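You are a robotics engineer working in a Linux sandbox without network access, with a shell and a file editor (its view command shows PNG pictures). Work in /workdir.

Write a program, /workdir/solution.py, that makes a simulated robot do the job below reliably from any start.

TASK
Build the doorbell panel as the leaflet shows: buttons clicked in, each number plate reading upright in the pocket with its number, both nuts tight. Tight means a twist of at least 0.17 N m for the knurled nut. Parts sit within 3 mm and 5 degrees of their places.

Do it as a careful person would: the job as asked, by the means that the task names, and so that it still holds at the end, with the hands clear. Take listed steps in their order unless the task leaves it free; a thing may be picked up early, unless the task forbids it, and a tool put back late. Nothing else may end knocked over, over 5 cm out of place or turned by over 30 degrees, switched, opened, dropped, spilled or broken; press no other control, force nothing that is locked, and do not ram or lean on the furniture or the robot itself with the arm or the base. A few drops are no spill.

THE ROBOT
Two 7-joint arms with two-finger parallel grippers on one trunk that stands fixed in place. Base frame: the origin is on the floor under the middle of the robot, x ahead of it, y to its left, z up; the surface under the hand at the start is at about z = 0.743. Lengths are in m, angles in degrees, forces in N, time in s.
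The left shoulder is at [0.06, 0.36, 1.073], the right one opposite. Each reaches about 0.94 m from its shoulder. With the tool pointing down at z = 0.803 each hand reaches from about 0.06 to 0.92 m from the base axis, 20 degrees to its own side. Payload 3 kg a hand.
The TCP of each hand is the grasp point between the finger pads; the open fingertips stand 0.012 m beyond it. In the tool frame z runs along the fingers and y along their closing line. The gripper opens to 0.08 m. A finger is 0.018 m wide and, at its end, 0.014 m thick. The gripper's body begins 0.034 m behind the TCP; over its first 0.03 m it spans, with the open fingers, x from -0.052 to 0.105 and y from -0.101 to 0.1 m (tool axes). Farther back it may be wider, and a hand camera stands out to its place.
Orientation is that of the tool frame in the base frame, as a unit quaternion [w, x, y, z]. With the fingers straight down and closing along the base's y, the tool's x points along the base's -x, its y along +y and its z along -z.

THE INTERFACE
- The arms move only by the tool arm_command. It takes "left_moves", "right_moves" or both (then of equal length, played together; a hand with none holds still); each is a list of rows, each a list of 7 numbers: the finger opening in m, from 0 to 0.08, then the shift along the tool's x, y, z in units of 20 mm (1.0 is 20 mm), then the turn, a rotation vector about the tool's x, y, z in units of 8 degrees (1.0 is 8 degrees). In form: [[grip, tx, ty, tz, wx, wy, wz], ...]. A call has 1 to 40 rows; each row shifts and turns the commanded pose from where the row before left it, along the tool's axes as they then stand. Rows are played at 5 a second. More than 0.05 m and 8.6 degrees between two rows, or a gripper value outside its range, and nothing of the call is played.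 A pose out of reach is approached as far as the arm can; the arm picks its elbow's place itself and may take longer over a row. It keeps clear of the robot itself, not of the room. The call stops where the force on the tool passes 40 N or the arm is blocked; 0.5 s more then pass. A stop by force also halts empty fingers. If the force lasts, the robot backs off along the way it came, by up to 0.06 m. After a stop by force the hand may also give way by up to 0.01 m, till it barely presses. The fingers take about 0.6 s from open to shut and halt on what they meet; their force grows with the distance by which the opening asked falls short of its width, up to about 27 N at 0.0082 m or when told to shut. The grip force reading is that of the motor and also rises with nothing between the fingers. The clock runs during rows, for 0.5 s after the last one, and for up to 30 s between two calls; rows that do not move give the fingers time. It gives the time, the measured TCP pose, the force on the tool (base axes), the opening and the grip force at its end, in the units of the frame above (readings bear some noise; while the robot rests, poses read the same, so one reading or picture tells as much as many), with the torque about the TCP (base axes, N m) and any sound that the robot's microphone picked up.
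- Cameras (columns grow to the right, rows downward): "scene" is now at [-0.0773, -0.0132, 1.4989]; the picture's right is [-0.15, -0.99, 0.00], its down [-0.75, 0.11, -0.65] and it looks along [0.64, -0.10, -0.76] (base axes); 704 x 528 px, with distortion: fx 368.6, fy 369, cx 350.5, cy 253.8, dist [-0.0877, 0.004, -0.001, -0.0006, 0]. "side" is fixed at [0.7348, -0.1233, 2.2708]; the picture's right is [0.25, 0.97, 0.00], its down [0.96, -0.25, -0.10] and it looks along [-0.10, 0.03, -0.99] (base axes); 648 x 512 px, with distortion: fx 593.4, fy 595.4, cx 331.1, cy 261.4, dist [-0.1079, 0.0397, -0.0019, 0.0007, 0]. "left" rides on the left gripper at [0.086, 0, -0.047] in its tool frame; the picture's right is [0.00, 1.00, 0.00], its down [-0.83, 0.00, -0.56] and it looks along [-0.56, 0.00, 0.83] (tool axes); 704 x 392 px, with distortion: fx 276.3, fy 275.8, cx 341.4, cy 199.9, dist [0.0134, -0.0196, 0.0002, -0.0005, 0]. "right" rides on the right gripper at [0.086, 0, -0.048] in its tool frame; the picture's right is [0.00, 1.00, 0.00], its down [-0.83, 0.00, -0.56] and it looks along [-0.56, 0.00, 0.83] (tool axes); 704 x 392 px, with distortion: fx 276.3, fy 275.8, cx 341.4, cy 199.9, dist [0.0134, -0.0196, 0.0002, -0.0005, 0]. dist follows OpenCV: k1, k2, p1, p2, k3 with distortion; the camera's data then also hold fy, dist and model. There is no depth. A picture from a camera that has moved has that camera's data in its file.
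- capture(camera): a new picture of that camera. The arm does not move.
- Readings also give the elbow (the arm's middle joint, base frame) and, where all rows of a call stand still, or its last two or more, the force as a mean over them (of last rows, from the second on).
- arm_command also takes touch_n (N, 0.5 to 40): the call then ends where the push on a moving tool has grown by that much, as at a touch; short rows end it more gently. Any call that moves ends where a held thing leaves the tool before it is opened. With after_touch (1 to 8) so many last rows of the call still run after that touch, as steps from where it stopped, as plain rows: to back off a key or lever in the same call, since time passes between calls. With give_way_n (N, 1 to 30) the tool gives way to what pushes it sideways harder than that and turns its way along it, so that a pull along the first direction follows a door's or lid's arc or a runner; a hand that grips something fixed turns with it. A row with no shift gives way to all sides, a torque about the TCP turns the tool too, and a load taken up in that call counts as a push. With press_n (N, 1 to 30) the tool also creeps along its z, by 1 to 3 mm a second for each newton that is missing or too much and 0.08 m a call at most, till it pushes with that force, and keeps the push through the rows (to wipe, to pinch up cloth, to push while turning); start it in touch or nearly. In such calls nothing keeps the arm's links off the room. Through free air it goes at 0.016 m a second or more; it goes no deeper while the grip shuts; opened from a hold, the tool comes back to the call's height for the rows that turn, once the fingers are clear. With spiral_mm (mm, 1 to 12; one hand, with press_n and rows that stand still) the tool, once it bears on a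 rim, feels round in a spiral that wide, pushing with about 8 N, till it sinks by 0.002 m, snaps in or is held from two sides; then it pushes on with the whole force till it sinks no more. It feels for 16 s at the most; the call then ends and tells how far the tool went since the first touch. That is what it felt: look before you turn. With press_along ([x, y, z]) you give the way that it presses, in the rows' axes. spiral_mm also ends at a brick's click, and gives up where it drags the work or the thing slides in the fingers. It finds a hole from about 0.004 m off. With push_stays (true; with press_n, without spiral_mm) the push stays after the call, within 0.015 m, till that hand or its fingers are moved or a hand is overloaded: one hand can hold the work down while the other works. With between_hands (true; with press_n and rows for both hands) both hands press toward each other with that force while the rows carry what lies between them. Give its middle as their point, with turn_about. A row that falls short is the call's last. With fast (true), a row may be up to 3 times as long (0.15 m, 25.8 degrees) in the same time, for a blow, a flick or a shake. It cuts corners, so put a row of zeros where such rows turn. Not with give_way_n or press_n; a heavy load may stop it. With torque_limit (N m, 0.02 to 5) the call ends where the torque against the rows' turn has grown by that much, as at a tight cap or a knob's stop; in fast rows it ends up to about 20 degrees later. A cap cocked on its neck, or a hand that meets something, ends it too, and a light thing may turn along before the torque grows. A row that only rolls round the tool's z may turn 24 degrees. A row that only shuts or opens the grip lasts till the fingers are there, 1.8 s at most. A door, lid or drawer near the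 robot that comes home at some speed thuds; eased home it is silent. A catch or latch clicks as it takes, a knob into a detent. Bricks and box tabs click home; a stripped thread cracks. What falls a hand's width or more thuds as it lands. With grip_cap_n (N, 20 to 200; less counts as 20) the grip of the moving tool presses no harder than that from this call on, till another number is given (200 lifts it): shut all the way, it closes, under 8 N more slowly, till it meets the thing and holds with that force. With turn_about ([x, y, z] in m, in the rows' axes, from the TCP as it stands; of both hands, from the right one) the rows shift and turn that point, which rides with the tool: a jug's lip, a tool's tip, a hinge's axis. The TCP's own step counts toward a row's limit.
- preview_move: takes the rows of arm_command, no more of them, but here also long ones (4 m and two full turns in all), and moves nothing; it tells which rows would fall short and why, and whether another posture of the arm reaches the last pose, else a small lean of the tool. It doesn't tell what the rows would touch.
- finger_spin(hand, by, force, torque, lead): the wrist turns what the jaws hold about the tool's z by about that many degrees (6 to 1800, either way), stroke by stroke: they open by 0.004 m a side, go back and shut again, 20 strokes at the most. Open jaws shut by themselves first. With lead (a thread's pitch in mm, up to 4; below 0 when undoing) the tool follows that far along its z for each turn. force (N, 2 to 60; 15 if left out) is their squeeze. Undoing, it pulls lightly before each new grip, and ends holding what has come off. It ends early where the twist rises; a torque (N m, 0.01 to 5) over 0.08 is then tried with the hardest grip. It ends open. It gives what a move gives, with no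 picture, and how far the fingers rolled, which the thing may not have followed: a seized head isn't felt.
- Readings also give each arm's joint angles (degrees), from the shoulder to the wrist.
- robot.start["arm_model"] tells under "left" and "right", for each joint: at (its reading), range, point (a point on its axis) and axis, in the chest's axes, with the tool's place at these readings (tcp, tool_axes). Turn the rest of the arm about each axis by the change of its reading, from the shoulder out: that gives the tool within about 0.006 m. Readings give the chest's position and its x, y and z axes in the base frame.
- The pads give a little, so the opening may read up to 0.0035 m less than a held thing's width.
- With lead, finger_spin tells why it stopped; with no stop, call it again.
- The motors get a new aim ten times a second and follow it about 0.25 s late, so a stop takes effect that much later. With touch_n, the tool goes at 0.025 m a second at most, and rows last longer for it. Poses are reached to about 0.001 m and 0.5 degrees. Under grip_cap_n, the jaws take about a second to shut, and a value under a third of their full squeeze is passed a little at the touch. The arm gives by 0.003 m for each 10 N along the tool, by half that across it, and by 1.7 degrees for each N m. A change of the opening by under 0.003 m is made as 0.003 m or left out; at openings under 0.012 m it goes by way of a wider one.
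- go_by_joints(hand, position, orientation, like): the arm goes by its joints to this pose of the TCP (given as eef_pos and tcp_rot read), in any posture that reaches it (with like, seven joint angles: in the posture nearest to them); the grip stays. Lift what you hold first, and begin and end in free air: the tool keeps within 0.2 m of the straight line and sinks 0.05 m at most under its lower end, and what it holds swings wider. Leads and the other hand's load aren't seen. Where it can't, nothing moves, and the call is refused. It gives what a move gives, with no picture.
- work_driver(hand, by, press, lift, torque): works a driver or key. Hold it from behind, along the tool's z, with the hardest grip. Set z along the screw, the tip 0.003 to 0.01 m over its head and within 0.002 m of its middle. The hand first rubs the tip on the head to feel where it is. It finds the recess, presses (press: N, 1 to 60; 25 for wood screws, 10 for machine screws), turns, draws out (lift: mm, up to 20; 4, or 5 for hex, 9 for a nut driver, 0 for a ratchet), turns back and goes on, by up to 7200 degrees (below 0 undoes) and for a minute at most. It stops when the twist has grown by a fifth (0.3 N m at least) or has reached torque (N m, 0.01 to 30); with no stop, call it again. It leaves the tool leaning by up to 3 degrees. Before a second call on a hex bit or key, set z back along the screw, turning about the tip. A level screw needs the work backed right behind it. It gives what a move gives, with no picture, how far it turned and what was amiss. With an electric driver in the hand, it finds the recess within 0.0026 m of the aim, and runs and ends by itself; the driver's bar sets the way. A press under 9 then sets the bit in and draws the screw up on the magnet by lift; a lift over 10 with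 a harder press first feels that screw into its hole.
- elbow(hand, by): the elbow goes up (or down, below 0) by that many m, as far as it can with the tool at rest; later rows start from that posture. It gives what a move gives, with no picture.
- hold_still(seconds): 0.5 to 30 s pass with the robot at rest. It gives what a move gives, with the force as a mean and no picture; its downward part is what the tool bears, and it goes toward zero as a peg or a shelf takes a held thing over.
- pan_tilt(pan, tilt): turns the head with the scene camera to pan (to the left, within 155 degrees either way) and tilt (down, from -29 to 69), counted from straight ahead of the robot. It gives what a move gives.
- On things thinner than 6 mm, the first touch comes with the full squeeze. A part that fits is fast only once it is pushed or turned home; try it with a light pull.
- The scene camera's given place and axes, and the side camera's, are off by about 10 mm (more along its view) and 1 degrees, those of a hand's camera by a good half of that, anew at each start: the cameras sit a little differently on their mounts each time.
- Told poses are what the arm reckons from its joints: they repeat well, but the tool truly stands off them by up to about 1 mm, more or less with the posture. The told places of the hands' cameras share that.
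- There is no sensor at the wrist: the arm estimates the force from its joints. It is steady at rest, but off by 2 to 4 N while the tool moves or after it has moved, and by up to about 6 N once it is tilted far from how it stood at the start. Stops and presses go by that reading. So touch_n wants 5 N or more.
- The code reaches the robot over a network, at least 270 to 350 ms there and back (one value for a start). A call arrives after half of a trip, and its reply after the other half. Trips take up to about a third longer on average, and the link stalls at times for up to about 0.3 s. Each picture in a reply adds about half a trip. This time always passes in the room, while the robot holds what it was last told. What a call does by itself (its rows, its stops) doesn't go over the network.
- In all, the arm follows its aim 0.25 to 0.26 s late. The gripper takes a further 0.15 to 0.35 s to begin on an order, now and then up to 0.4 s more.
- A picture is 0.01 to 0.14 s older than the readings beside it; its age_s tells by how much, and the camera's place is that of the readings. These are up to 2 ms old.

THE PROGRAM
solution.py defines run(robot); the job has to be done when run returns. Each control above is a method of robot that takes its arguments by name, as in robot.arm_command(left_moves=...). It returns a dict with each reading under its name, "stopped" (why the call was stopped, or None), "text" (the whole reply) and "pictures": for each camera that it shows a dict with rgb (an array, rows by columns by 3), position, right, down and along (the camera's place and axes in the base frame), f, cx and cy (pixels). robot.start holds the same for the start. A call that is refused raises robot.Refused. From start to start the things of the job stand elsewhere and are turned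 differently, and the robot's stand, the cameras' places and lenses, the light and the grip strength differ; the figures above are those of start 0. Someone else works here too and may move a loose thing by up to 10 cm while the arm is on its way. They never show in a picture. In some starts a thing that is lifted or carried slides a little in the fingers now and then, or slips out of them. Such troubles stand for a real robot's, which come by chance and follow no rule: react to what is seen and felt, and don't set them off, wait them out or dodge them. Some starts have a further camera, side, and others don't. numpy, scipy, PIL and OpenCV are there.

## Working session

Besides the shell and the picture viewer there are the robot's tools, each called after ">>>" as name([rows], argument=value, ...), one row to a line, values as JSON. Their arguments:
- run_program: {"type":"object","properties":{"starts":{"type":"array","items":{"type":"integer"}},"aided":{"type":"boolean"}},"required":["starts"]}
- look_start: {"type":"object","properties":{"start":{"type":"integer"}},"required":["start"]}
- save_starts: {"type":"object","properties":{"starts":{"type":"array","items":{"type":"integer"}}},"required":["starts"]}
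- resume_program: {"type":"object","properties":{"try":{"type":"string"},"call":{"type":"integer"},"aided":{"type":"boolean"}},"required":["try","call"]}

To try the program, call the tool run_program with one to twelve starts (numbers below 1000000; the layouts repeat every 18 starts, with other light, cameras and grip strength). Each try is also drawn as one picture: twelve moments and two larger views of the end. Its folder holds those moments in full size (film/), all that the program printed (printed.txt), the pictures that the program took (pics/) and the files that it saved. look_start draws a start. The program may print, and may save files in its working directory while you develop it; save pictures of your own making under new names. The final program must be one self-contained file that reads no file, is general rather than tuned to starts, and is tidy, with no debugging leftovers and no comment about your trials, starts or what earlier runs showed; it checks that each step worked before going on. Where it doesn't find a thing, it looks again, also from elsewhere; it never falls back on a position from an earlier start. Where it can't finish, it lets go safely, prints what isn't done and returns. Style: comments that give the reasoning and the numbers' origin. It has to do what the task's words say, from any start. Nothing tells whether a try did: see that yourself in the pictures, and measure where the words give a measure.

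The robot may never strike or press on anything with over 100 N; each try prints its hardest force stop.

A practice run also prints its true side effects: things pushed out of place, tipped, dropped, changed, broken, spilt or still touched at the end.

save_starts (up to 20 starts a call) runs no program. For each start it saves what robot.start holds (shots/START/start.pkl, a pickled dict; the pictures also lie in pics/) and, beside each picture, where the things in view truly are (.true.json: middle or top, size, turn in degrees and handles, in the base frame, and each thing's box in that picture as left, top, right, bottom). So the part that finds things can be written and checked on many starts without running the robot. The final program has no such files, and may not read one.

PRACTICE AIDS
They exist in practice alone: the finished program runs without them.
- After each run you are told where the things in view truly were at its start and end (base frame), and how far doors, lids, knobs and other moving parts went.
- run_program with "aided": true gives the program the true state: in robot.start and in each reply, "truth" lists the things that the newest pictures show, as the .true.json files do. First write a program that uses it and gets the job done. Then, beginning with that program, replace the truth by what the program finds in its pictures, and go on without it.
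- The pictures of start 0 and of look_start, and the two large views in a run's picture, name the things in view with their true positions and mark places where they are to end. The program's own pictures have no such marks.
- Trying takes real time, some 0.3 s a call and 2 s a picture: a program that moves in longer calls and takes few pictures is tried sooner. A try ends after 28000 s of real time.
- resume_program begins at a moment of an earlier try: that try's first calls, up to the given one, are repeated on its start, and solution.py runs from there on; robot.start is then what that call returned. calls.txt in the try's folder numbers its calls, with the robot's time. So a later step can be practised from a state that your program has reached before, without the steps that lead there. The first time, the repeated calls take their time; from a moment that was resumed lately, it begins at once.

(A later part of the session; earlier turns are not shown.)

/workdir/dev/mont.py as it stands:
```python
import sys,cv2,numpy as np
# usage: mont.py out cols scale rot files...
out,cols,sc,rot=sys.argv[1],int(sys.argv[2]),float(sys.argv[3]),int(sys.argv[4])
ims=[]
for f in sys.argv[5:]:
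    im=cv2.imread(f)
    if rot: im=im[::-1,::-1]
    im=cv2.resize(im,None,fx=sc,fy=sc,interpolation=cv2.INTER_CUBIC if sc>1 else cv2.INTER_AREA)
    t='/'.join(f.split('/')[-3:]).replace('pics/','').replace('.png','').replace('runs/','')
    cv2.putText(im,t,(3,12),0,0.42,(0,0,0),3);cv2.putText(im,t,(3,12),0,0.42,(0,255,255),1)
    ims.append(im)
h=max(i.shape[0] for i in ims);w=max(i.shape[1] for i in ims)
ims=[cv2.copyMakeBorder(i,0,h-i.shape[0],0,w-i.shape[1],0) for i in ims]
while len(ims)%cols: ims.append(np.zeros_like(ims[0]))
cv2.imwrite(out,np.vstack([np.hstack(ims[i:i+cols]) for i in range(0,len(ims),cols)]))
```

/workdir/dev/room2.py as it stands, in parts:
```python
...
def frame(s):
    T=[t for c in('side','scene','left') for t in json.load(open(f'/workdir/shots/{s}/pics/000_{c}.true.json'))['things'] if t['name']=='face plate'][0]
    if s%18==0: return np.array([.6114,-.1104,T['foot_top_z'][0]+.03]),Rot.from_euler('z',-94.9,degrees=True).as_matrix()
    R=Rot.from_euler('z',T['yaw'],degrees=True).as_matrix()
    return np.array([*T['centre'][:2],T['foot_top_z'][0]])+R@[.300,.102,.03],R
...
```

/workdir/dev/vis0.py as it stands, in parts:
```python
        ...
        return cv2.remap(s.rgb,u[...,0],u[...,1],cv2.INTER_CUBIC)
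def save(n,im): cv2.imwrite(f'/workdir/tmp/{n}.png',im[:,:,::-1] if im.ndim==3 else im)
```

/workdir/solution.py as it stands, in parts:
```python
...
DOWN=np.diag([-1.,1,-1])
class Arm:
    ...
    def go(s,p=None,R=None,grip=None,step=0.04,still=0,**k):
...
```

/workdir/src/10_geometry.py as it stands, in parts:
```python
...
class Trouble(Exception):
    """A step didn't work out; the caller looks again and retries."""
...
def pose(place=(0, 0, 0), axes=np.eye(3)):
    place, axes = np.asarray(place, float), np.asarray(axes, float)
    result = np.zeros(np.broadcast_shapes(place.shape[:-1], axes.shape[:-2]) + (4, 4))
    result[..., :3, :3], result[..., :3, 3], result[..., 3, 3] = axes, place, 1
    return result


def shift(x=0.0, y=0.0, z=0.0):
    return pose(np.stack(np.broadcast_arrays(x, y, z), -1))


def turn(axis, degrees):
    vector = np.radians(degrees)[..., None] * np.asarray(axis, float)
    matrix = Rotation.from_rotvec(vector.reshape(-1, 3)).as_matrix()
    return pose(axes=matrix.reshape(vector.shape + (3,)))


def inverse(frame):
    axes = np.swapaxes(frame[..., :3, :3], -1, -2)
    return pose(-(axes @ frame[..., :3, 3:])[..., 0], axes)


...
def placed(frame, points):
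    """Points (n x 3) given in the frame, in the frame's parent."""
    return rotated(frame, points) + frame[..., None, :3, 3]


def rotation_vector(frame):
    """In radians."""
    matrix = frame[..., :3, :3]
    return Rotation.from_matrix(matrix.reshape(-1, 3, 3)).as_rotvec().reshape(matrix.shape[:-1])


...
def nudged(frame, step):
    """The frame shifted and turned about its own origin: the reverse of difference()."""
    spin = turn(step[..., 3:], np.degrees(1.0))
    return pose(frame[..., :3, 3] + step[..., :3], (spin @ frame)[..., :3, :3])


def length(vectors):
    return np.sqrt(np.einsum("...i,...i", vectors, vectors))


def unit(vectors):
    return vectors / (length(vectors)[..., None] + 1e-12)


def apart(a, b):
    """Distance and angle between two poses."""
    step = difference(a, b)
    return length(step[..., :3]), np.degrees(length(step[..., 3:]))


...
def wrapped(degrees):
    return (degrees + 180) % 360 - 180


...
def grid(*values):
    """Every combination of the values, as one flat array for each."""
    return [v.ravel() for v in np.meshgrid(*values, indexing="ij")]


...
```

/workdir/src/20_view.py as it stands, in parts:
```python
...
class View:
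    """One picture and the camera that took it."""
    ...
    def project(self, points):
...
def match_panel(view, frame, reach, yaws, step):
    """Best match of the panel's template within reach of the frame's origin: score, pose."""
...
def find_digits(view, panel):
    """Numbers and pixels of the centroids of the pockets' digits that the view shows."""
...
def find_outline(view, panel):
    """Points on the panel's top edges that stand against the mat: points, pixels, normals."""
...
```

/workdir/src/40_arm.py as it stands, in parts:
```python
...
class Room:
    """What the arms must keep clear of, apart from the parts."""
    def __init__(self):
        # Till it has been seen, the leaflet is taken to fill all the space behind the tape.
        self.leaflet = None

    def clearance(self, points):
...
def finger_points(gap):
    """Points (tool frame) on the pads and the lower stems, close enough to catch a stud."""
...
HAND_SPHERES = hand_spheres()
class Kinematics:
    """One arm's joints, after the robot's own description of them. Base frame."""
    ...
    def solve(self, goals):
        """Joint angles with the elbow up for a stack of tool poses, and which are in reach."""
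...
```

View /workdir/start0/pics/000_scene.png

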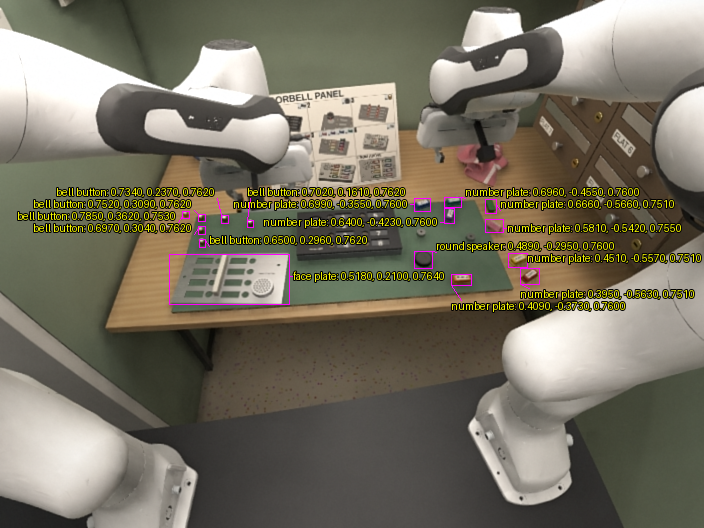

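```bash
cd /workdir && ls runs/003_start0/pics/*.png runs/008_start0/pics/*.png | xargs -n1 basename | tr '\n' ' '; python3 dev/mont.py tmp/a.png 2 1.3 1 runs/003_start0/pics/{021,024,026,029}_right.png runs/003_start0/pics/{031,033}_left.png; python3 - <<'E'
import json
d=json.load(open('shots/0/pics/000_side.true.json'))
for t in d['things']: print({k:v for k,v in t.items() if k!='box'})
print({k:v for k,v in d.items() if k!='things'})
E
```

```text
000_left.png 000_right.png 000_scene.png 000_side.png 003_right.png 006_right.png 008_right.png 010_right.png 013_right.png 015_right.png 018_right.png 021_right.png 024_right.png 026_right.png 029_right.png 031_left.png 033_left.png 000_left.png 000_right.png 000_scene.png 000_side.png 004_right.png 006_right.png 008_right.png 011_right.png 013_right.png 016_right.png 018_right.png 021_right.png 023_right.png 026_right.png 029_right.png 033_right.png 035_right.png 038_right.png 040_right.png 080_right.png 082_right.png 086_right.png 090_left.png 092_left.png 094_left.png 097_left.png 099_left.png 101_left.png 104_left.png 106_left.png 109_left.png 111_left.png 113_left.png 116_left.png 118_left.png 120_left.png 123_left.png {'name': 'round speaker', 'centre': [0.489, -0.295, 0.76], 'size': [0.046, 0.046, 0.016], 'yaw': -134.0, 'tilt': 0, 'foot_top_z': [0.752, 0.768]}
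{'name': 'number plate', 'centre': [0.395, -0.563, 0.751], 'size': [0.048, 0.022, 0.016], 'yaw': -67.0, 'tilt': 0, 'foot_top_z': [0.743, 0.759]}
{'name': 'number plate', 'centre': [0.409, -0.373, 0.76], 'size': [0.048, 0.022, 0.016], 'yaw': -95.0, 'tilt': 0, 'foot_top_z': [0.752, 0.768]}
{'name': 'number plate', 'centre': [0.451, -0.557, 0.751], 'size': [0.048, 0.022, 0.016], 'yaw': -74.0, 'tilt': 0, 'foot_top_z': [0.743, 0.759]}
{'name': 'number plate', 'centre': [0.666, -0.566, 0.751], 'size': [0.048, 0.022, 0.016], 'yaw': -9.0, 'tilt': 180, 'foot_top_z': [0.743, 0.759]}
{'name': 'number plate', 'centre': [0.696, -0.455, 0.76], 'size': [0.048, 0.022, 0.016], 'yaw': -87.0, 'tilt': 0, 'foot_top_z': [0.752, 0.768]}
{'name': 'number plate', 'centre': [0.699, -0.355, 0.76], 'size': [0.048, 0.022, 0.016], 'yaw': -75.0, 'tilt': 0, 'foot_top_z': [0.752, 0.768]}
{'name': 'number plate', 'centre': [0.64, -0.423, 0.76], 'size': [0.048, 0.022, 0.016], 'yaw': 148.0, 'tilt': 0, 'foot_top_z': [0.752, 0.768]}
{'name': 'number plate', 'centre': [0.581, -0.542, 0.755], 'size': [0.048, 0.022, 0.016], 'yaw': -152.0, 'tilt': 28, 'foot_top_z': [0.743, 0.767]}
{'name': 'face plate', 'centre': [0.518, 0.21, 0.764], 'size': [0.28, 0.16, 0.024], 'yaw': 80.0, 'tilt': 0, 'foot_top_z': [0.752, 0.776]}
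{'name': 'bell button', 'centre': [0.697, 0.304, 0.762], 'size': [0.016, 0.016, 0.019], 'yaw': -75.0, 'tilt': 0, 'foot_top_z': [0.752, 0.771]}
{'name': 'bell button', 'centre': [0.65, 0.296, 0.762], 'size': [0.016, 0.016, 0.019], 'yaw': 7.0, 'tilt': 0, 'foot_top_z': [0.752, 0.771]}
{'name': 'bell button', 'centre': [0.785, 0.362, 0.753], 'size': [0.016, 0.016, 0.019], 'yaw': -61.0, 'tilt': 0, 'foot_top_z': [0.743, 0.762]}
{'name': 'bell button', 'centre': [0.702, 0.161, 0.762], 'size': [0.016, 0.016, 0.019], 'yaw': 59.0, 'tilt': 0, 'foot_top_z': [0.752, 0.771]}
{'name': 'bell button', 'centre': [0.752, 0.309, 0.762], 'size': [0.016, 0.016, 0.019], 'yaw': -18.0, 'tilt': 0, 'foot_top_z': [0.752, 0.771]}
{'name': 'bell button', 'centre': [0.734, 0.237, 0.762], 'size': [0.016, 0.016, 0.019], 'yaw': 136.0, 'tilt': 0, 'foot_top_z': [0.752, 0.771]}
{'time_s': 0.0}
```

View /workdir/tmp/a.png

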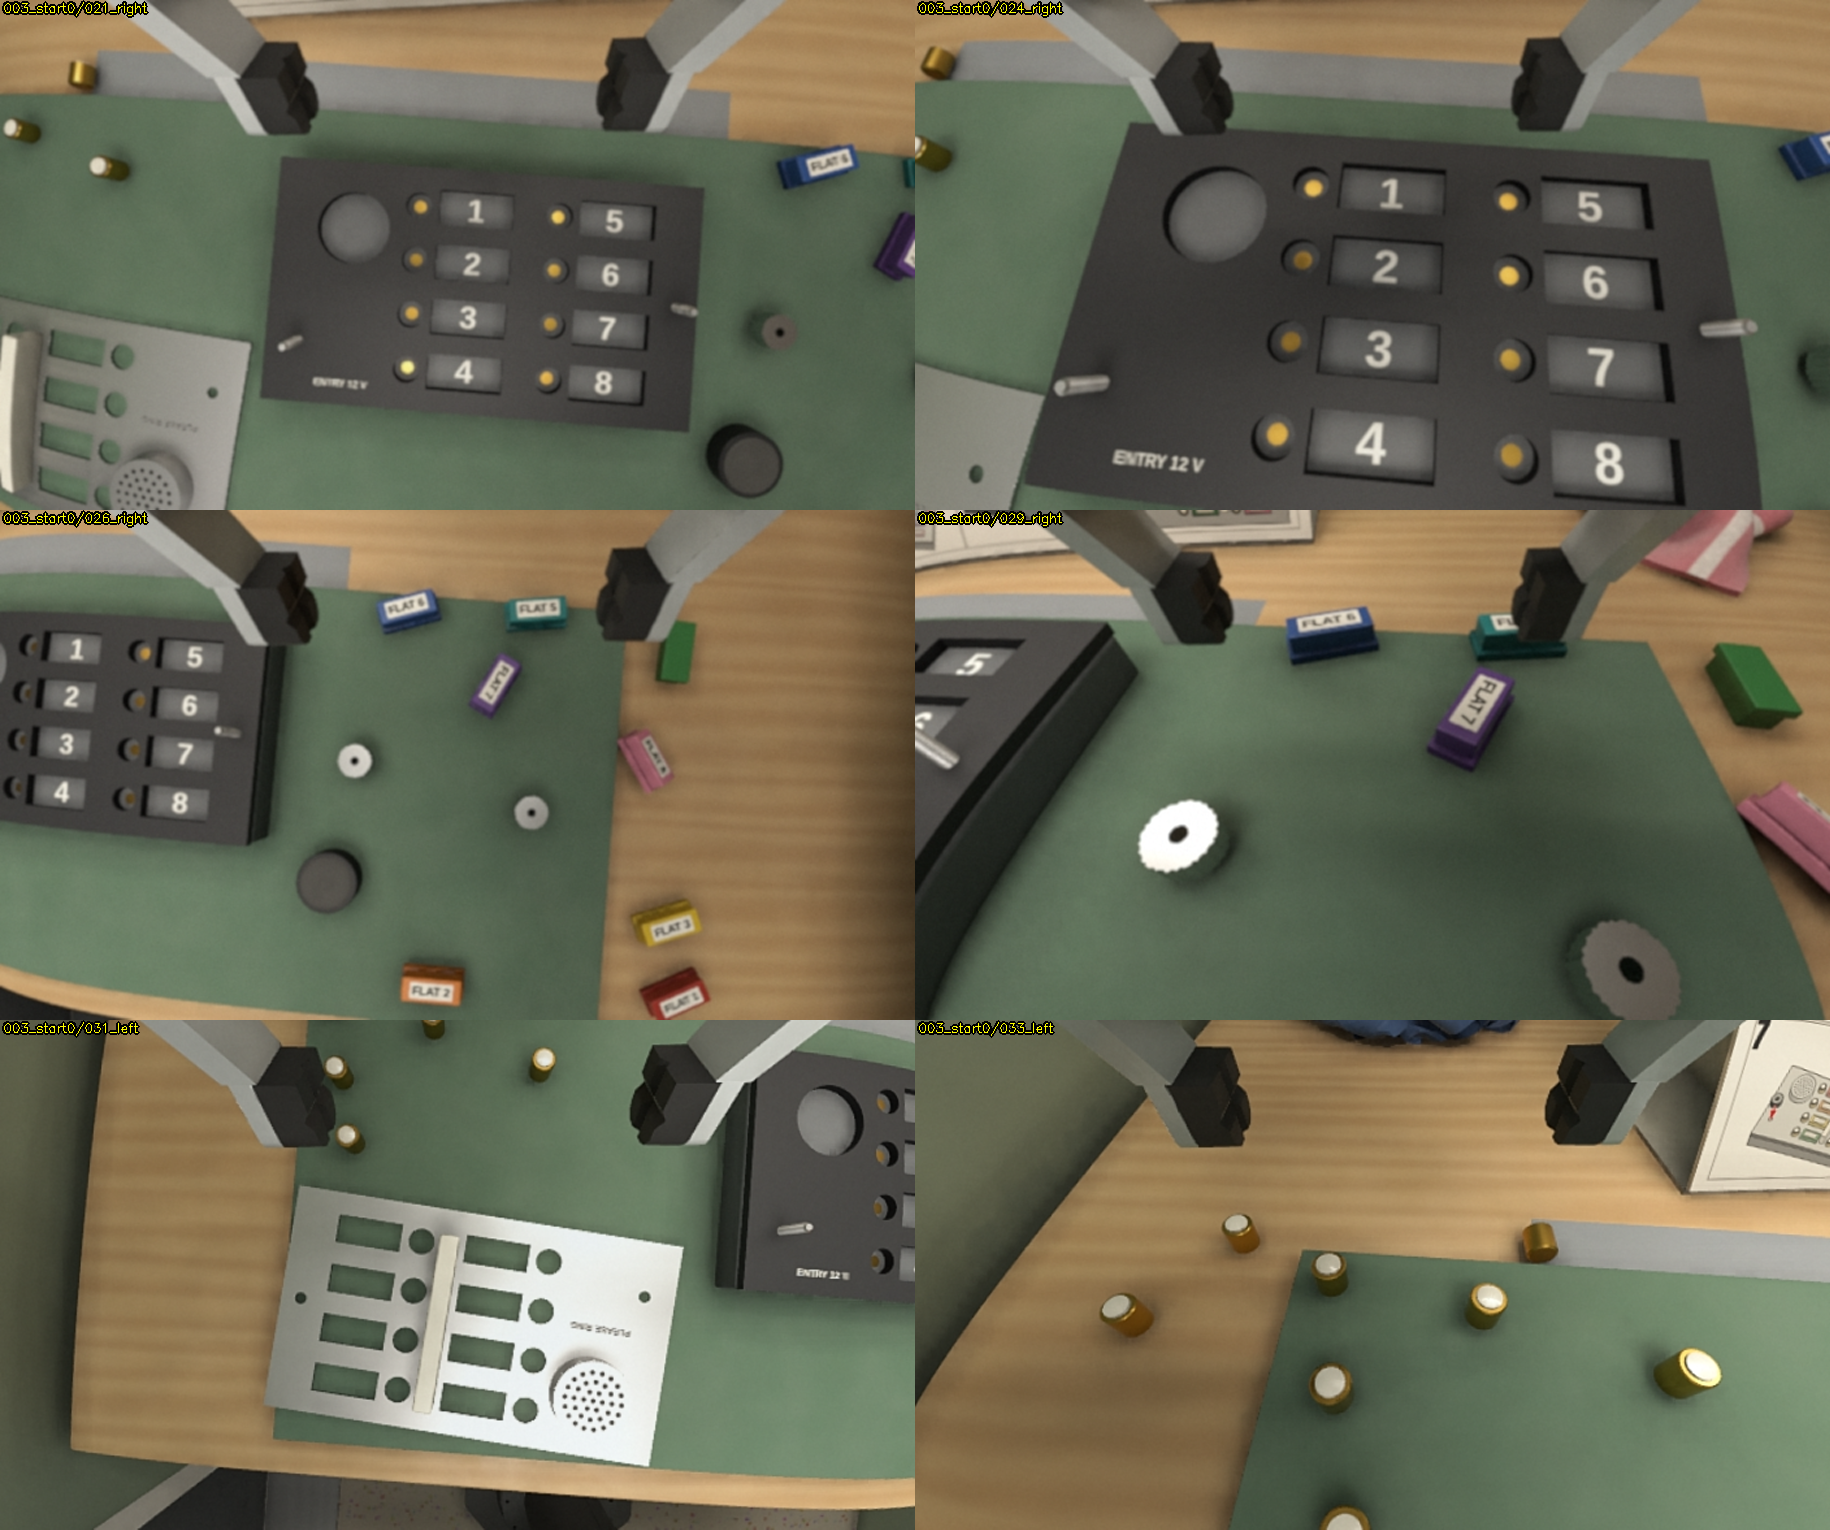

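```bash
cd /workdir && df -h . | tail -1 && cat runs/008_start0/pics/004_right.json | tr -d ' \n' | cut -c1-700; echo; head -c 900 runs/008_start0/calls.txt; ls runs/008_start0; python3 - <<'E'
import pickle,numpy as np,sys
sys.path.insert(0,'dev')
from room2 import frame
d=pickle.load(open('shots/0/start.pkl','rb'))
print([k for k in d]); print({k:v for k,v in d['pictures']['left'].items() if k!='rgb'})
print(d['arm_model']['left']['range'])
for s in list(range(18))+[31,49,67,85,103,121]:
    o,R=frame(s); d=pickle.load(open(f'shots/{s}/start.pkl','rb'))
    f=lambda p:np.round((np.array(p)-o)@R,2)
    print(s,'yaw %.0f'%np.degrees(np.arctan2(R[1,0],R[0,0])),'Lsh',f([.06,.36,1.073]),'Rsh',f([.06,-.36,1.073]),'L',f(d['left_eef_pos']),'R',f(d['right_eef_pos']))
E
```

```text
/dev/vda        252G  2.1G   80G   3% /
{"position":[0.6122,-0.0896,0.9863],"right":[0.0011,1.0,-0.0002],"down":[0.9872,-0.0011,0.1593],"along":[0.1593,-0.0003,-0.9872],"f":276.3,"cx":341.4,"cy":199.9,"fy":275.8,"dist":[0.0134,-0.0196,0.0002,-0.0005,0],"model":"radial","age_s":0.035}

1 2.1 s arm_command
2 5.1 s arm_command
3 5.4 s capture
4 7.0 s arm_command
5 7.3 s capture
6 9.3 s arm_command
7 9.7 s capture
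8 12.6 s arm_command
9 12.9 s capture
10 17.2 s arm_command
11 17.5 s capture
12 20.5 s arm_command
13 20.9 s capture
14 23.4 s arm_command
15 23.8 s capture
16 26.2 s arm_command
17 26.6 s capture
18 29.3 s arm_command
19 29.6 s capture
20 33.4 s arm_command
21 33.7 s capture
22 39.5 s arm_command
23 39.8 s capture
24 43.2 s arm_command
25 44.9 s arm_command
26 45.2 s capture
27 47.4 s arm_command
28 47.7 s capture
29 49.9 s arm_command
30 50.2 s capture
31 52.5 s arm_command
32 52.8 s capture
33 54.0 s arm_command
34 55.0 s arm_command
35 56.4 s arm_command
36 58.0 s arm_command
37 59.8 s hold_still
38 61.0 s arm_command
39 62.5 s arm_command
40 64.0 s arm_command
41 65.4 s arm_command
42 66.6 s arm_command
43 68.3 s arm_command
44 69.7 s arm_command
45 72.5 scalls.txt
film
film.png
pics
printed.txt
solution.py
['stopped', 'text', 'time_s', 'left_eef_pos', 'left_tcp_rot', 'left_force', 'left_moment', 'left_finger_gap', 'left_grasp_force', 'left_joint angles', 'left_elbow', 'right_eef_pos', 'right_tcp_rot', 'right_force', 'right_moment', 'right_finger_gap', 'right_grasp_force', 'right_joint angles', 'right_elbow', 'chest position', 'chest axes', 'head pan, tilt', 'pictures', 'arm_model']
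{'position': array([0.3934, 0.0766, 1.0912]), 'right': array([-7.e-04,  1.e+00, -4.e-04]), 'down': array([0.826 , 0.0009, 0.5638]), 'along': array([ 0.5638,  0.    , -0.826 ]), 'f': 276.3, 'cx': 341.4, 'cy': 199.9, 'fy': 275.8, 'dist': array([ 0.0134, -0.0196,  0.0002, -0.0005,  0.    ]), 'model': 'radial', 'age_s': 0.035}
[[-164.0, 164.0], [-99.0, 99.0], [-164.0, 164.0], [6.0, 174.0], [-164.0, 164.0], [-33.0, 179.0], [-209.0, 119.0]]
0 yaw -95 Lsh [-0.42 -0.59  0.29] Rsh [ 0.3  -0.53  0.29] L [-0.17 -0.15  0.26] R [ 0.24 -0.07  0.28]
1 yaw -84 Lsh [-0.41 -0.53  0.3 ] Rsh [ 0.3  -0.61  0.3 ] L [-0.22 -0.05  0.32] R [ 0.25 -0.19  0.29]
2 yaw -85 Lsh [-0.35 -0.5   0.3 ] Rsh [ 0.37 -0.57  0.3 ] L [-0.17 -0.09  0.29] R [0.35 0.01 0.32]
3 yaw -97 Lsh [-0.38 -0.68  0.29] Rsh [ 0.33 -0.6   0.29] L [-0.11 -0.3   0.31] R [ 0.19 -0.22  0.25]
4 yaw -87 Lsh [-0.27 -0.51  0.29] Rsh [ 0.45 -0.55  0.29] L [-0.22  0.03  0.24] R [ 0.18 -0.19  0.29]
5 yaw -84 Lsh [-0.37 -0.56  0.28] Rsh [ 0.34 -0.64  0.28] L [-0.14 -0.13  0.29] R [ 0.33 -0.12  0.26]
6 yaw -85 Lsh [-0.39 -0.59  0.3 ] Rsh [ 0.33 -0.65  0.3 ] L [-0.23 -0.07  0.29] R [ 0.24 -0.14  0.23]
7 yaw -93 Lsh [-0.35 -0.6   0.3 ] Rsh [ 0.37 -0.56  0.3 ] L [-0.07 -0.24  0.29] R [ 0.32 -0.11  0.32]
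8 yaw -89 Lsh [-0.29 -0.59  0.3 ] Rsh [ 0.43 -0.6   0.3 ] L [-0.2  -0.09  0.31] R [ 0.32 -0.14  0.3 ]
9 yaw -84 Lsh [-0.25 -0.64  0.3 ] Rsh [ 0.47 -0.72  0.3 ] L [-0.14 -0.28  0.31] R [ 0.38 -0.15  0.26]
10 yaw -83 Lsh [-0.41 -0.56  0.29] Rsh [ 0.31 -0.65  0.29] L [-0.25 -0.06  0.29] R [ 0.29 -0.14  0.27]
11 yaw -96 Lsh [-0.36 -0.56  0.3 ] Rsh [ 0.36 -0.49  0.3 ] L [-0.22  0.04  0.23] R [ 0.24 -0.11  0.24]
12 yaw -92 Lsh [-0.3  -0.54  0.28] Rsh [ 0.42 -0.52  0.28] L [-0.24  0.01  0.24] R [0.21 0.07 0.23]
13 yaw -133 Lsh [-0.35 -0.95  0.3 ] Rsh [ 0.18 -0.46  0.3 ] L [-0.34 -0.36  0.22] R [ 0.48 -0.16  0.23]
14 yaw -83 Lsh [-0.27 -0.5   0.3 ] Rsh [ 0.44 -0.59  0.3 ] L [-0.23 -0.01  0.3 ] R [ 0.19 -0.14  0.22]
15 yaw -90 Lsh [-0.26 -0.67  0.28] Rsh [ 0.46 -0.67  0.28] L [-0.18 -0.25  0.31] R [ 0.29 -0.24  0.24]
16 yaw -85 Lsh [-0.3  -0.58  0.3 ] Rsh [ 0.41 -0.65  0.3 ] L [-0.23 -0.07  0.23] R [ 0.23 -0.04  0.3 ]
17 yaw -87 Lsh [-0.39 -0.52  0.3 ] Rsh [ 0.33 -0.56  0.3 ] L [-0.15 -0.05  0.22] R [ 0.31 -0.1   0.23]
31 yaw -88 Lsh [-0.35 -0.52  0.29] Rsh [ 0.37 -0.55  0.29] L [-0.15 -0.01  0.31] R [ 0.29 -0.07  0.31]
49 yaw -88 Lsh [-0.35 -0.52  0.28] Rsh [ 0.37 -0.55  0.28] L [-0.14 -0.1   0.26] R [ 0.28 -0.07  0.3 ]
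67 yaw -133 Lsh [-0.35 -0.95  0.3 ] Rsh [ 0.18 -0.46  0.3 ] L [-0.44 -0.3   0.26] R [ 0.06 -0.19  0.3 ]
85 yaw -133 Lsh [-0.35 -0.95  0.29] Rsh [ 0.18 -0.46  0.29] L [-0.33 -0.36  0.26] R [ 0.4  -0.24  0.27]
103 yaw -133 Lsh [-0.35 -0.95  0.3 ] Rsh [ 0.18 -0.46  0.3 ] L [-0.46 -0.24  0.24] R [ 0.04 -0.11  0.27]
121 yaw -88 Lsh [-0.35 -0.52  0.28] Rsh [ 0.37 -0.55  0.28] L [-0.12 -0.06  0.28] R [ 0.3  -0.05  0.22]
```

```bash
cd /workdir && cat > src/25_calibration.py <<'E'
class Sighting:
    """The marks of the panel that one hand picture shows."""

    def __init__(self, view, panel):
        self.view = view
        self.numbers, self.digits = find_digits(view, panel)
        self.rim, self.rim_pixels, self.rim_normals = find_outline(view, panel)

    def misses(self):
        """In pixels, for the camera as the view now has it."""
        digits = self.view.project(DIGITS[self.numbers]) - self.digits
        rim = np.sum((self.view.project(self.rim) - self.rim_pixels) * self.rim_normals, 1)
        return np.r_[digits.ravel(), 0.5 * rim]


class Calibration:
    """Where the panel stands as one arm reckons, and how its camera sits on the mount."""

    # What each value may be off by: the panel's place and turn (it lies level), the
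    # camera's place and turn (as the robot's description says), its focal length.
    SPREAD = np.r_[[0.05] * 3, np.radians([0.1, 0.1, 10]), [5 * MM] * 3, np.radians([0.7] * 3), 0.005]

    def __init__(self, panel):
        self.seed = self.panel = panel
        self.values = np.zeros(len(self.SPREAD))
        self.sightings = []

    def apply(self, view):
        view.camera = inverse(self.panel) @ view.told @ nudged(np.eye(4), self.values[6:12])
        view.zoom = 1 + self.values[12]

    def misses(self, scaled):
        self.values = scaled * self.SPREAD
        self.panel = nudged(self.seed, self.values[:6])
        for sighting in self.sightings:
            self.apply(sighting.view)
        return np.concatenate([scaled] + [sighting.misses() for sighting in self.sightings])

    def add(self, view):
        """Takes in one more picture; tells whether it shows the panel."""
        self.apply(view)
        reach, yaws = (0.2, [0]) if self.sightings else (0.25, np.arange(-9, 9.1, 1.5))
        score, panel = match_panel(view, np.eye(4), reach, yaws, 2 * MM)
        sighting = Sighting(view, panel)
        if len(sighting.numbers) < 4:
            return False
        self.sightings.append(sighting)
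        self.misses(least_squares(self.misses, self.values / self.SPREAD, loss="soft_l1").x)
        return True


E
cat > src/45_motion.py <<'E'
def heading(tool):
    """The yaw that aim() would have been given for this pose."""
    local = tool @ inverse(DOWN)
    return np.degrees(np.arctan2(local[..., 1, 0] - local[..., 0, 1], local[..., 0, 0] + local[..., 1, 1]))


def blend(start, goal, share, spin=0.0):
    """Poses on the straight way from start to goal, which turns by spin about the vertical."""
    share = np.asarray(share, float)
    lean = rotation_vector(inverse(start) @ turn(Z, -spin) @ goal)
    poses = turn(Z, spin * share) @ start @ turn(lean, np.degrees(share))
    poses[..., :3, 3] = start[:3, 3] + share[..., None] * (goal[:3, 3] - start[:3, 3])
    return poses


def steps(start, goal, speed, spin=0.0):
    """The way from start to goal as one pose for each row."""
    lean = apart(turn(Z, spin) @ start, goal)[1]
    rows = max(apart(start, goal)[0] / (speed * ROW_TIME), (abs(spin) + lean) / ROW_TURN)
    rows = int(np.ceil(rows - 1e-3))
    return blend(start, goal, np.arange(1, rows + 1) / rows, spin) if rows else np.zeros((0, 4, 4))


ROW_TIME, ROW_TURN, MOST_ROWS = 0.2, 8.4, 40
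FREE_SPEED, CARRY_SPEED, CLOSE_SPEED = 0.22, 0.14, 0.05  # m/s
CRUISE = 45 * MM  # the lowest point of a travelling hand: above all that stands on the panel
CAMERA = np.array([0.086, 0, -0.047])  # in the tool frame
SIGHT = unit(np.array([-0.42, 0, 0.907]))  # toward the middle of the picture's part without fingers


class Arm:
    """One arm with its hand camera. Its methods take and give poses in the panel's frame."""

    def __init__(self, robot, side, room, panel):
        self.robot, self.side, self.room = robot, side, room
        self.kinematics = Kinematics(robot.start, side)
        self.calibration = Calibration(panel)
        self.reading = robot.start
        self.commanded = self.told  # base frame
        self.mount = inverse(self.told) @ View(robot.start["pictures"][side]).told
        self.grip = OPEN
        self.load = np.zeros((0, 3))  # points on what it holds, in the tool frame
        self.other = None

    # ---- Readings ----

    def read(self, name):
        return np.array(self.reading[f"{self.side}_{name}"], float)

    @property
    def told(self):
        return pose(self.read("eef_pos"), Rotation.from_quat(np.roll(self.read("tcp_rot"), -1)).as_matrix())

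    @property
    def panel(self):
        return self.calibration.panel

    @property
    def tool(self):
        return inverse(self.panel) @ self.told

    @property
    def shoulder(self):
        return placed(inverse(self.panel), self.kinematics.points)[0]

    def look(self):
        view = View(self.robot.capture(camera=self.side)["pictures"][self.side])
        view.tool = inverse(self.panel) @ view.told @ inverse(self.mount)
        view.joints, view.gap = self.read("joint angles"), float(self.read("finger_gap"))
        self.calibration.apply(view)
        return view

    # ---- Planning ----

    def spheres(self, joints):
        centres, radii = self.kinematics.spheres(joints)
        return placed(inverse(self.panel), centres), radii

    def leeway(self, goals):
        """How far the arm keeps from the room and the other arm at each pose; -1 out of reach."""
        joints, reached = self.kinematics.solve(self.panel @ goals)
        result = np.full(len(goals), -1.0)
        if reached.any():
            centres, radii = self.spheres(joints[reached])
            others, sizes = self.other.spheres(self.other.read("joint angles"))
            between = length(centres[:, :, None] - others[sizes > 0.02]) - sizes[sizes > 0.02] - 0.05
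            result[reached] = (np.minimum(self.room.clearance(centres), between.min(2)) - radii).min(1)
        return result

    def first_fit(self, goals, costs, margin):
        """The cheapest of the poses that the arm reaches with that much leeway, or None."""
        for chunk in np.array_split(np.argsort(costs), len(goals) // 120 + 1):
            good = chunk[self.leeway(goals[chunk]) > margin] if len(chunk) else []
            if len(good):
                return goals[good[0]]
        return None

    def lowest(self, tools):
        """Height of the lowest point of the hand and its load."""
        tips = placed(tools, np.r_[finger_points(self.read("finger_gap")), self.load])[..., 2]
        body = placed(tools, HAND_SPHERES[:, :3])[..., 2] - HAND_SPHERES[:, 3]
        return np.minimum(tips.min(-1), body.min(-1))

    def viewpoint(self, target, distance, yaw=0.0, pitch=25.0, roll=0.0, floor=CRUISE):
        """The reachable pose that comes nearest to this way of looking at the target."""
        farther, turned, pitched, rolled = grid([1, 1.25, 1.6], np.arange(-80, 81, 20),
                                                np.arange(-60, 31, 10), np.arange(-45, 46, 15))
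        goals = (aim(target, yaw + turned, pitch + pitched, roll + rolled)
                 @ pose(-CAMERA - distance * farther[:, None] * SIGHT))
        costs = ((farther - 1) / 0.4) ** 2 + (turned / 40) ** 2 + (pitched / 25) ** 2 + (rolled / 25) ** 2
        high = (self.lowest(goals) > floor) & (goals[:, 2, 2] < -0.6)
        return self.first_fit(goals[high], costs[high], self.room.margin)

    def route(self, goal, speed):
        """Poses that lead to the goal: up, across and down, by way of open space if need be."""
        start = inverse(self.panel) @ self.commanded
        up, over = (shift(z=max(0.0, CRUISE - self.lowest(end))) @ end for end in (start, goal))
        # The wrist's range is under a full turn, so it decides which way round to go.
        change = self.kinematics.solve(self.panel @ goal[None])[0][0] - self.read("joint angles")
        by_joints = change[0] * self.kinematics.axes[0, 2] + change[6] * self.kinematics.axes[6, 2]
        spin = by_joints + wrapped(heading(goal) - heading(start) - by_joints)
        hub = np.array([np.clip(self.shoulder[0], -0.2, 0.2), max(self.shoulder[1] + 0.4, -0.3), 0.12])
        hub[1] = max(hub[1], -0.12) if len(self.load) else hub[1]  # a load stays over the bench
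        wanted = min(self.room.margin, *np.maximum(self.leeway(np.array([start, goal])) - MM, 0))
        best = -np.inf, None
        for pull in (0.0, 0.25, 0.55, 1.0):
            near, far = (blend(end, aim(hub, heading(end)), pull) for end in (up, over))
            poses = np.concatenate([steps(start, up, CARRY_SPEED), steps(up, near, speed),
                                    steps(near, far, speed, spin), steps(far, over, speed),
                                    steps(over, goal, CARRY_SPEED), goal[None]])
            leeway = self.leeway(poses)
            # Where the arm stands already, it counts as within reach.
            leeway = leeway[np.argmax(leeway > -1):].min()
            if leeway >= wanted:
                return poses
            best = max(best, (leeway, poses), key=lambda option: option[0])
        if best[0] < min(wanted, 3 * MM):
            raise Trouble(f"the {self.side} arm finds no clear way")
        return best[1]

    # ---- Moving ----

    def call(self, control, **arguments):
        """Runs a control after which the commanded pose is the measured one."""
        self.reading = getattr(self.robot, control)(**arguments)
        self.commanded = self.told
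        return self.reading

    def play(self, poses, **options):
        """Moves through the poses, one to a row. Returns why it was stopped, or None."""
        for first in range(0, len(poses), MOST_ROWS):
            chunk = self.panel @ poses[first:first + MOST_ROWS]
            moves = inverse(np.concatenate([self.commanded[None], chunk[:-1]])) @ chunk
            rows = np.c_[np.full(len(moves), self.grip), moves[:, :3, 3] / (20 * MM),
                         np.degrees(rotation_vector(moves)) / 8]
            reply = self.call("arm_command", **{f"{self.side}_moves": rows.tolist()}, **options)
            if reply["stopped"]:
                return reply["stopped"]
            distance, angle = apart(self.told, chunk[-1])
            if distance > 4 * MM or angle > 2:
                return "it fell short"
            self.commanded = chunk[-1]
        return None

    def travel(self, goal):
        """Goes to the goal through free air."""
        for _ in range(3):
            stop = self.play(self.route(goal, CARRY_SPEED if len(self.load) else FREE_SPEED))
            if not stop:
                return
            self.call("elbow", hand=self.side, by=0.2)
        raise Trouble(f"the {self.side} arm didn't get there: {stop}")

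    def park(self):
        """Draws the arm back to its own side, as far as the walls allow."""
        outward = 1 if self.side == "left" else -1
        swing, radius = grid(np.arange(-20, 61, 5), [0.33, 0.40])
        goals = (inverse(self.panel) @ pose(self.kinematics.points[0]) @ turn(Z, outward * swing - 90)
                 @ aim(np.c_[0 * radius, radius, 0 * radius - 0.05]))
        goal = self.first_fit(goals, 100 * radius - swing, 0.06)
        if goal is not None and apart(self.tool, goal)[0] > 0.05:
            self.travel(goal)


E
cat > dev/logger.py <<'E'


# ---------------- development harness ----------------
import pickle as _pickle, time as _time, traceback as _tb, sys as _sys
class Logged:
    def __init__(s, robot):
        s._r = robot; s.start = robot.start; s.Refused = robot.Refused; s.n = 0; s.t = 0
        s._f = open('log.pkl', 'wb'); _pickle.dump(('start', {}, robot.start), s._f); s._f.flush()
    def __getattr__(s, name):
        def f(**k):
            try:
                o = getattr(s._r, name)(**k)
            except s._r.Refused as e:
                _pickle.dump((name, k, 'REFUSED ' + str(e)), s._f); s._f.flush(); log('REFUSED', name, e); raise
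            s.n += 1; s.t = o.get('time_s', s.t)
            c = dict(o)
            if c.get('pictures'):
                c['pictures'] = {n: dict(p, rgb=cv2.imencode('.png', np.asarray(p['rgb'], np.uint8))[1].tobytes()) for n, p in o['pictures'].items()}
            _pickle.dump((name, k, c), s._f); s._f.flush()
            if name not in ('capture', 'preview_move'):
                side = k.get('hand') or ('left' if 'left_moves' in k else 'right')
                opts = {a: (len(b) if a.endswith('moves') else b) for a, b in k.items() if a not in ('position', 'orientation', 'like')}
                if side + '_eef_pos' in o:
                    log('   ', name, opts, o[side + '_eef_pos'], 'F', o[side + '_force'], 'gap', o[side + '_finger_gap'], o[side + '_grasp_force'], 'q', np.round(o[side + '_joint angles']).astype(int).tolist(), '|', o['text'].split('time_s')[0].replace('\n', ' ')[:420], {a: b for a, b in o.items() if 'sound' in a or 'heard' in a} or '')
            return o
        return f
_LOG = None; _ROBOT = None
def log(*a):
    global _LOG
    if _LOG is None: _LOG = open('trace.txt', 'w')
    with np.printoptions(precision=4, suppress=True, linewidth=200):
        _LOG.write('[%d %.0fs] ' % (_ROBOT.n, _ROBOT.t) + ' '.join(map(str, a)) + '\n'); _LOG.flush()
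_inner_run = run
def run(robot):
    global _ROBOT
    _ROBOT = Logged(robot); t0 = _time.time(); c0 = _time.process_time()
    try:
        _inner_run(_ROBOT)
    except Exception:
        log(_tb.format_exc()); print(_tb.format_exc()[-600:])
    print('real %.0f cpu %.0f sim %.0f calls %d' % (_time.time() - t0, _time.process_time() - c0, _ROBOT.t, _ROBOT.n))
E
cat > dev/build.py <<'E'
"""build.py [main.py] [--final]: concatenates src into solution.py. Lines ending in '#dev' are dropped from the final file."""
import sys, glob
final = '--final' in sys.argv
mains = [a for a in sys.argv[1:] if not a.startswith('--')]
text = ''.join(open(f).read().rstrip('\n') + '\n\n\n' for f in sorted(glob.glob('/workdir/src/*.py')) + mains)
if final:
    text = ''.join(l for l in text.splitlines(True) if not l.rstrip().endswith('#dev')).rstrip('\n') + '\n'
else:
    text += open('/workdir/dev/logger.py').read()
compile(text, 'solution.py', 'exec')
open('/workdir/solution.py', 'w').write(text)
print(len(text.splitlines()), 'lines')
E
cat > dev/lib.py <<'E'
"""Loads the sources for offline work."""
import glob, pickle, json, os, sys, time
for _f in sorted(glob.glob('/workdir/src/*.py')): exec(compile(open(_f).read(), _f, 'exec'))
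np.set_printoptions(precision=3, suppress=True, linewidth=200)
VERBOSE = [False]
def log(*a):
    if VERBOSE[0]: print(*a)
def read_log(run):
    f = open(f'/workdir/runs/{run}/log.pkl', 'rb'); out = []
    while True:
        try: out.append(pickle.load(f))
        except EOFError: return out
def decoded(o):
    if isinstance(o, dict) and o.get('pictures'):
        o = dict(o); o['pictures'] = {n: dict(p, rgb=cv2.imdecode(np.frombuffer(p['rgb'], np.uint8), 1)) if isinstance(p['rgb'], bytes) else p for n, p in o['pictures'].items()}
    return o
def save(n, im): cv2.imwrite(f'/workdir/tmp/{n}.png', np.clip(im, 0, 255).astype(np.uint8)[:, :, ::-1] if im.ndim == 3 else im)
def tile(ims, cols):
    h = max(i.shape[0] for i in ims); w = max(i.shape[1] for i in ims)
    ims = [cv2.copyMakeBorder(np.ascontiguousarray(i), 0, h - i.shape[0], 0, w - i.shape[1], 0) for i in ims]
    while len(ims) % cols: ims.append(np.zeros_like(ims[0]))
    return np.vstack([np.hstack(ims[i:i + cols]) for i in range(0, len(ims), cols)])
def label(im, t, y=12):
    im = np.ascontiguousarray(im); cv2.putText(im, t, (3, y), 0, 0.42, (0, 0, 0), 3); cv2.putText(im, t, (3, y), 0, 0.42, (255, 255, 0), 1); return im
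class Refused(Exception): pass
class DryRobot:
    """Follows rows exactly; for checking plans without the simulator."""
    Refused = Refused
    def __init__(s, start):
        s.start = pickle.load(open(f'/workdir/shots/{start}/start.pkl', 'rb')); s.state = {k: v for k, v in s.start.items() if k != 'pictures'}
        s.kin = {n: Kinematics(s.start, n) for n in ('left', 'right')}; s.t = 0
    def arm_command(s, **k):
        n = 'left' if 'left_moves' in k else 'right'; st = s.state = dict(s.state)
        T = pose(st[n + '_eef_pos'], Rotation.from_quat(np.roll(st[n + '_tcp_rot'], -1)).as_matrix())
        for r in np.array(k[n + '_moves']):
            assert length(r[1:4]) <= 2.5 and length(r[4:]) * 8 <= 8.6, r
            T = T @ pose(r[1:4] * .02, Rotation.from_rotvec(np.radians(r[4:] * 8)).as_matrix()); s.t += .2
        s.t += .8
        st[n + '_eef_pos'] = T[:3, 3]; st[n + '_tcp_rot'] = np.roll(Rotation.from_matrix(T[:3, :3]).as_quat(), 1); st[n + '_joint angles'] = s.kin[n].solve(T[None])[0][0]
        return st
E
sed -i 's/        self.leaflet = None$/        self.leaflet = None\n        self.margin = 40 * MM  # for travel; it shrinks once the panel is measured/' src/40_arm.py
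cat > dev/m_gather.py <<'E'
CALIBRATION_LOOKS = [(0.24, 0, 20, 0), (0.17, 0, 15, 0), (0.17, -45, 5, 20), (0.14, -90, 10, 0), (0.20, -90, 35, 0), (0.17, 0, 40, -20),
                     (0.17, 45, 5, -20), (0.14, 90, 10, 0), (0.20, 90, 35, 0), (0.13, 0, 10, 0)]
def seed_panel(robot):
    frame = shift(0.45, 0, PANEL_HEIGHT_GUESS) @ turn(Z, -90)
    found = [match_panel(View(p), frame, 0.95, np.arange(-90, 91, 6), 0.005) for p in robot.start['pictures'].values()]
    return max(found, key=lambda f: f[0])[1]
def run(robot, dry=False):
    room = Room(); panel = seed_panel(robot)
    left, right = arms = [Arm(robot, s, room, panel) for s in ('left', 'right')]
    left.other, right.other = right, left
    todo = [(x, y, MAT_Z) for x, ys in ((0.25, 1), (0.45, -1), (-0.25, 1), (-0.45, -1)) for y in (-0.13, 0.02, 0.17)[::ys]]
    for arm in (right, left):
        arm.other.park()
        arm.calibration = Calibration(right.panel)
        for d, yaw, pitch, roll in CALIBRATION_LOOKS:
            goal = arm.viewpoint((0.025, 0, 0), d, yaw, pitch, roll, floor=0.035)
            if goal is None:
                log('no view', arm.side, d, yaw); continue
            arm.travel(goal)
            if not dry:
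                log('calib', arm.side, arm.calibration.add(arm.look()), arm.calibration.values * 1000)
            room.margin = 0.015
        for target in todo:
            mine = length(np.array(target) - arm.shoulder) < length(np.array(target) - arm.other.shoulder)
            far = length(left.shoulder) > 0.95
            if (arm is right if far else mine):
                goal = arm.viewpoint(target, 0.25, 0, 20)
                if goal is None:
                    log('no view', arm.side, target); continue
                arm.travel(goal)
                if not dry: arm.look(); log('survey', arm.side, target)
        if arm is right:
            goal = arm.viewpoint((0, 0.17, 0), 0.3, 0, -10)
            arm.travel(goal)
            if not dry: arm.look(); log('leaflet')
    if dry: return
    arm = left
    o = robot.preview_move(left_moves=[[0.08, -2, 0, 0, 0, 0, 0]] * 20); log('preview', {k: v for k, v in o.items() if k != 'pictures'})
    o = robot.preview_move(left_moves=[[0.08, 0, 0, -1, 0, 0, 0]] * 2); log('preview', {k: v for k, v in o.items() if k != 'pictures'})
    arm.call('elbow', hand='left', by=0.2); log('ik', arm.kinematics.solve(arm.told[None]))
    for yaw in (0, -90, 90, 0):
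        goal = arm.panel @ aim((-0.2, -0.15, 0.15), yaw); q, ok = arm.kinematics.solve(goal[None])
        if ok[0]:
            arm.call('go_by_joints', hand='left', position=goal[:3, 3].tolist(), orientation=np.roll(Rotation.from_matrix(goal[:3, :3]).as_quat(), 1).tolist(), like=q[0].tolist())
            log('ik', q[0].round(), apart(arm.told, goal))
E
cat > dev/t_dry.py <<'E'
exec(open('/workdir/dev/lib.py').read()); exec(open('/workdir/dev/m_gather.py').read())
VERBOSE[0]=True
for s in map(int,sys.argv[1:]):
    r=DryRobot(s); t=time.time()
    try: run(r,True)
    except Trouble as e: print('TROUBLE',e)
    print(s,'sim',round(r.t),'cpu %.1f'%(time.time()-t))
E
python3 dev/t_dry.py 0 9 13 4 15
```

```text
0 sim 83 cpu 4.2
9 sim 88 cpu 4.1
TROUBLE the left arm finds no clear way
13 sim 88 cpu 4.4
4 sim 85 cpu 4.0
15 sim 91 cpu 4.0
```

```bash
cd /workdir && python3 dev/t_dry.py 1 2 3 5 6 7 8 10 11 12 14 16 17 67 85 103; python3 - <<'E'
import re
s=open('/workdir/dev/m_gather.py').read()
s=s.replace("""        arm.other.park()
""","""        if arm is left and length(left.shoulder) > 0.95: return
        arm.other.park()
""")
open('/workdir/dev/m_gather.py','w').write(s)
E
python3 dev/build.py dev/m_gather.py
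```

```text
1 sim 84 cpu 4.2
TROUBLE the left arm finds no clear way
2 sim 79 cpu 4.2
3 sim 90 cpu 4.0
5 sim 85 cpu 4.2
6 sim 86 cpu 4.2
7 sim 83 cpu 4.3
8 sim 84 cpu 4.2
10 sim 84 cpu 4.2
11 sim 85 cpu 4.1
12 sim 82 cpu 4.0
14 sim 84 cpu 4.1
16 sim 86 cpu 4.1
17 sim 85 cpu 4.0
67 sim 91 cpu 4.4
85 sim 94 cpu 4.4
103 sim 94 cpu 4.6
846 lines
```

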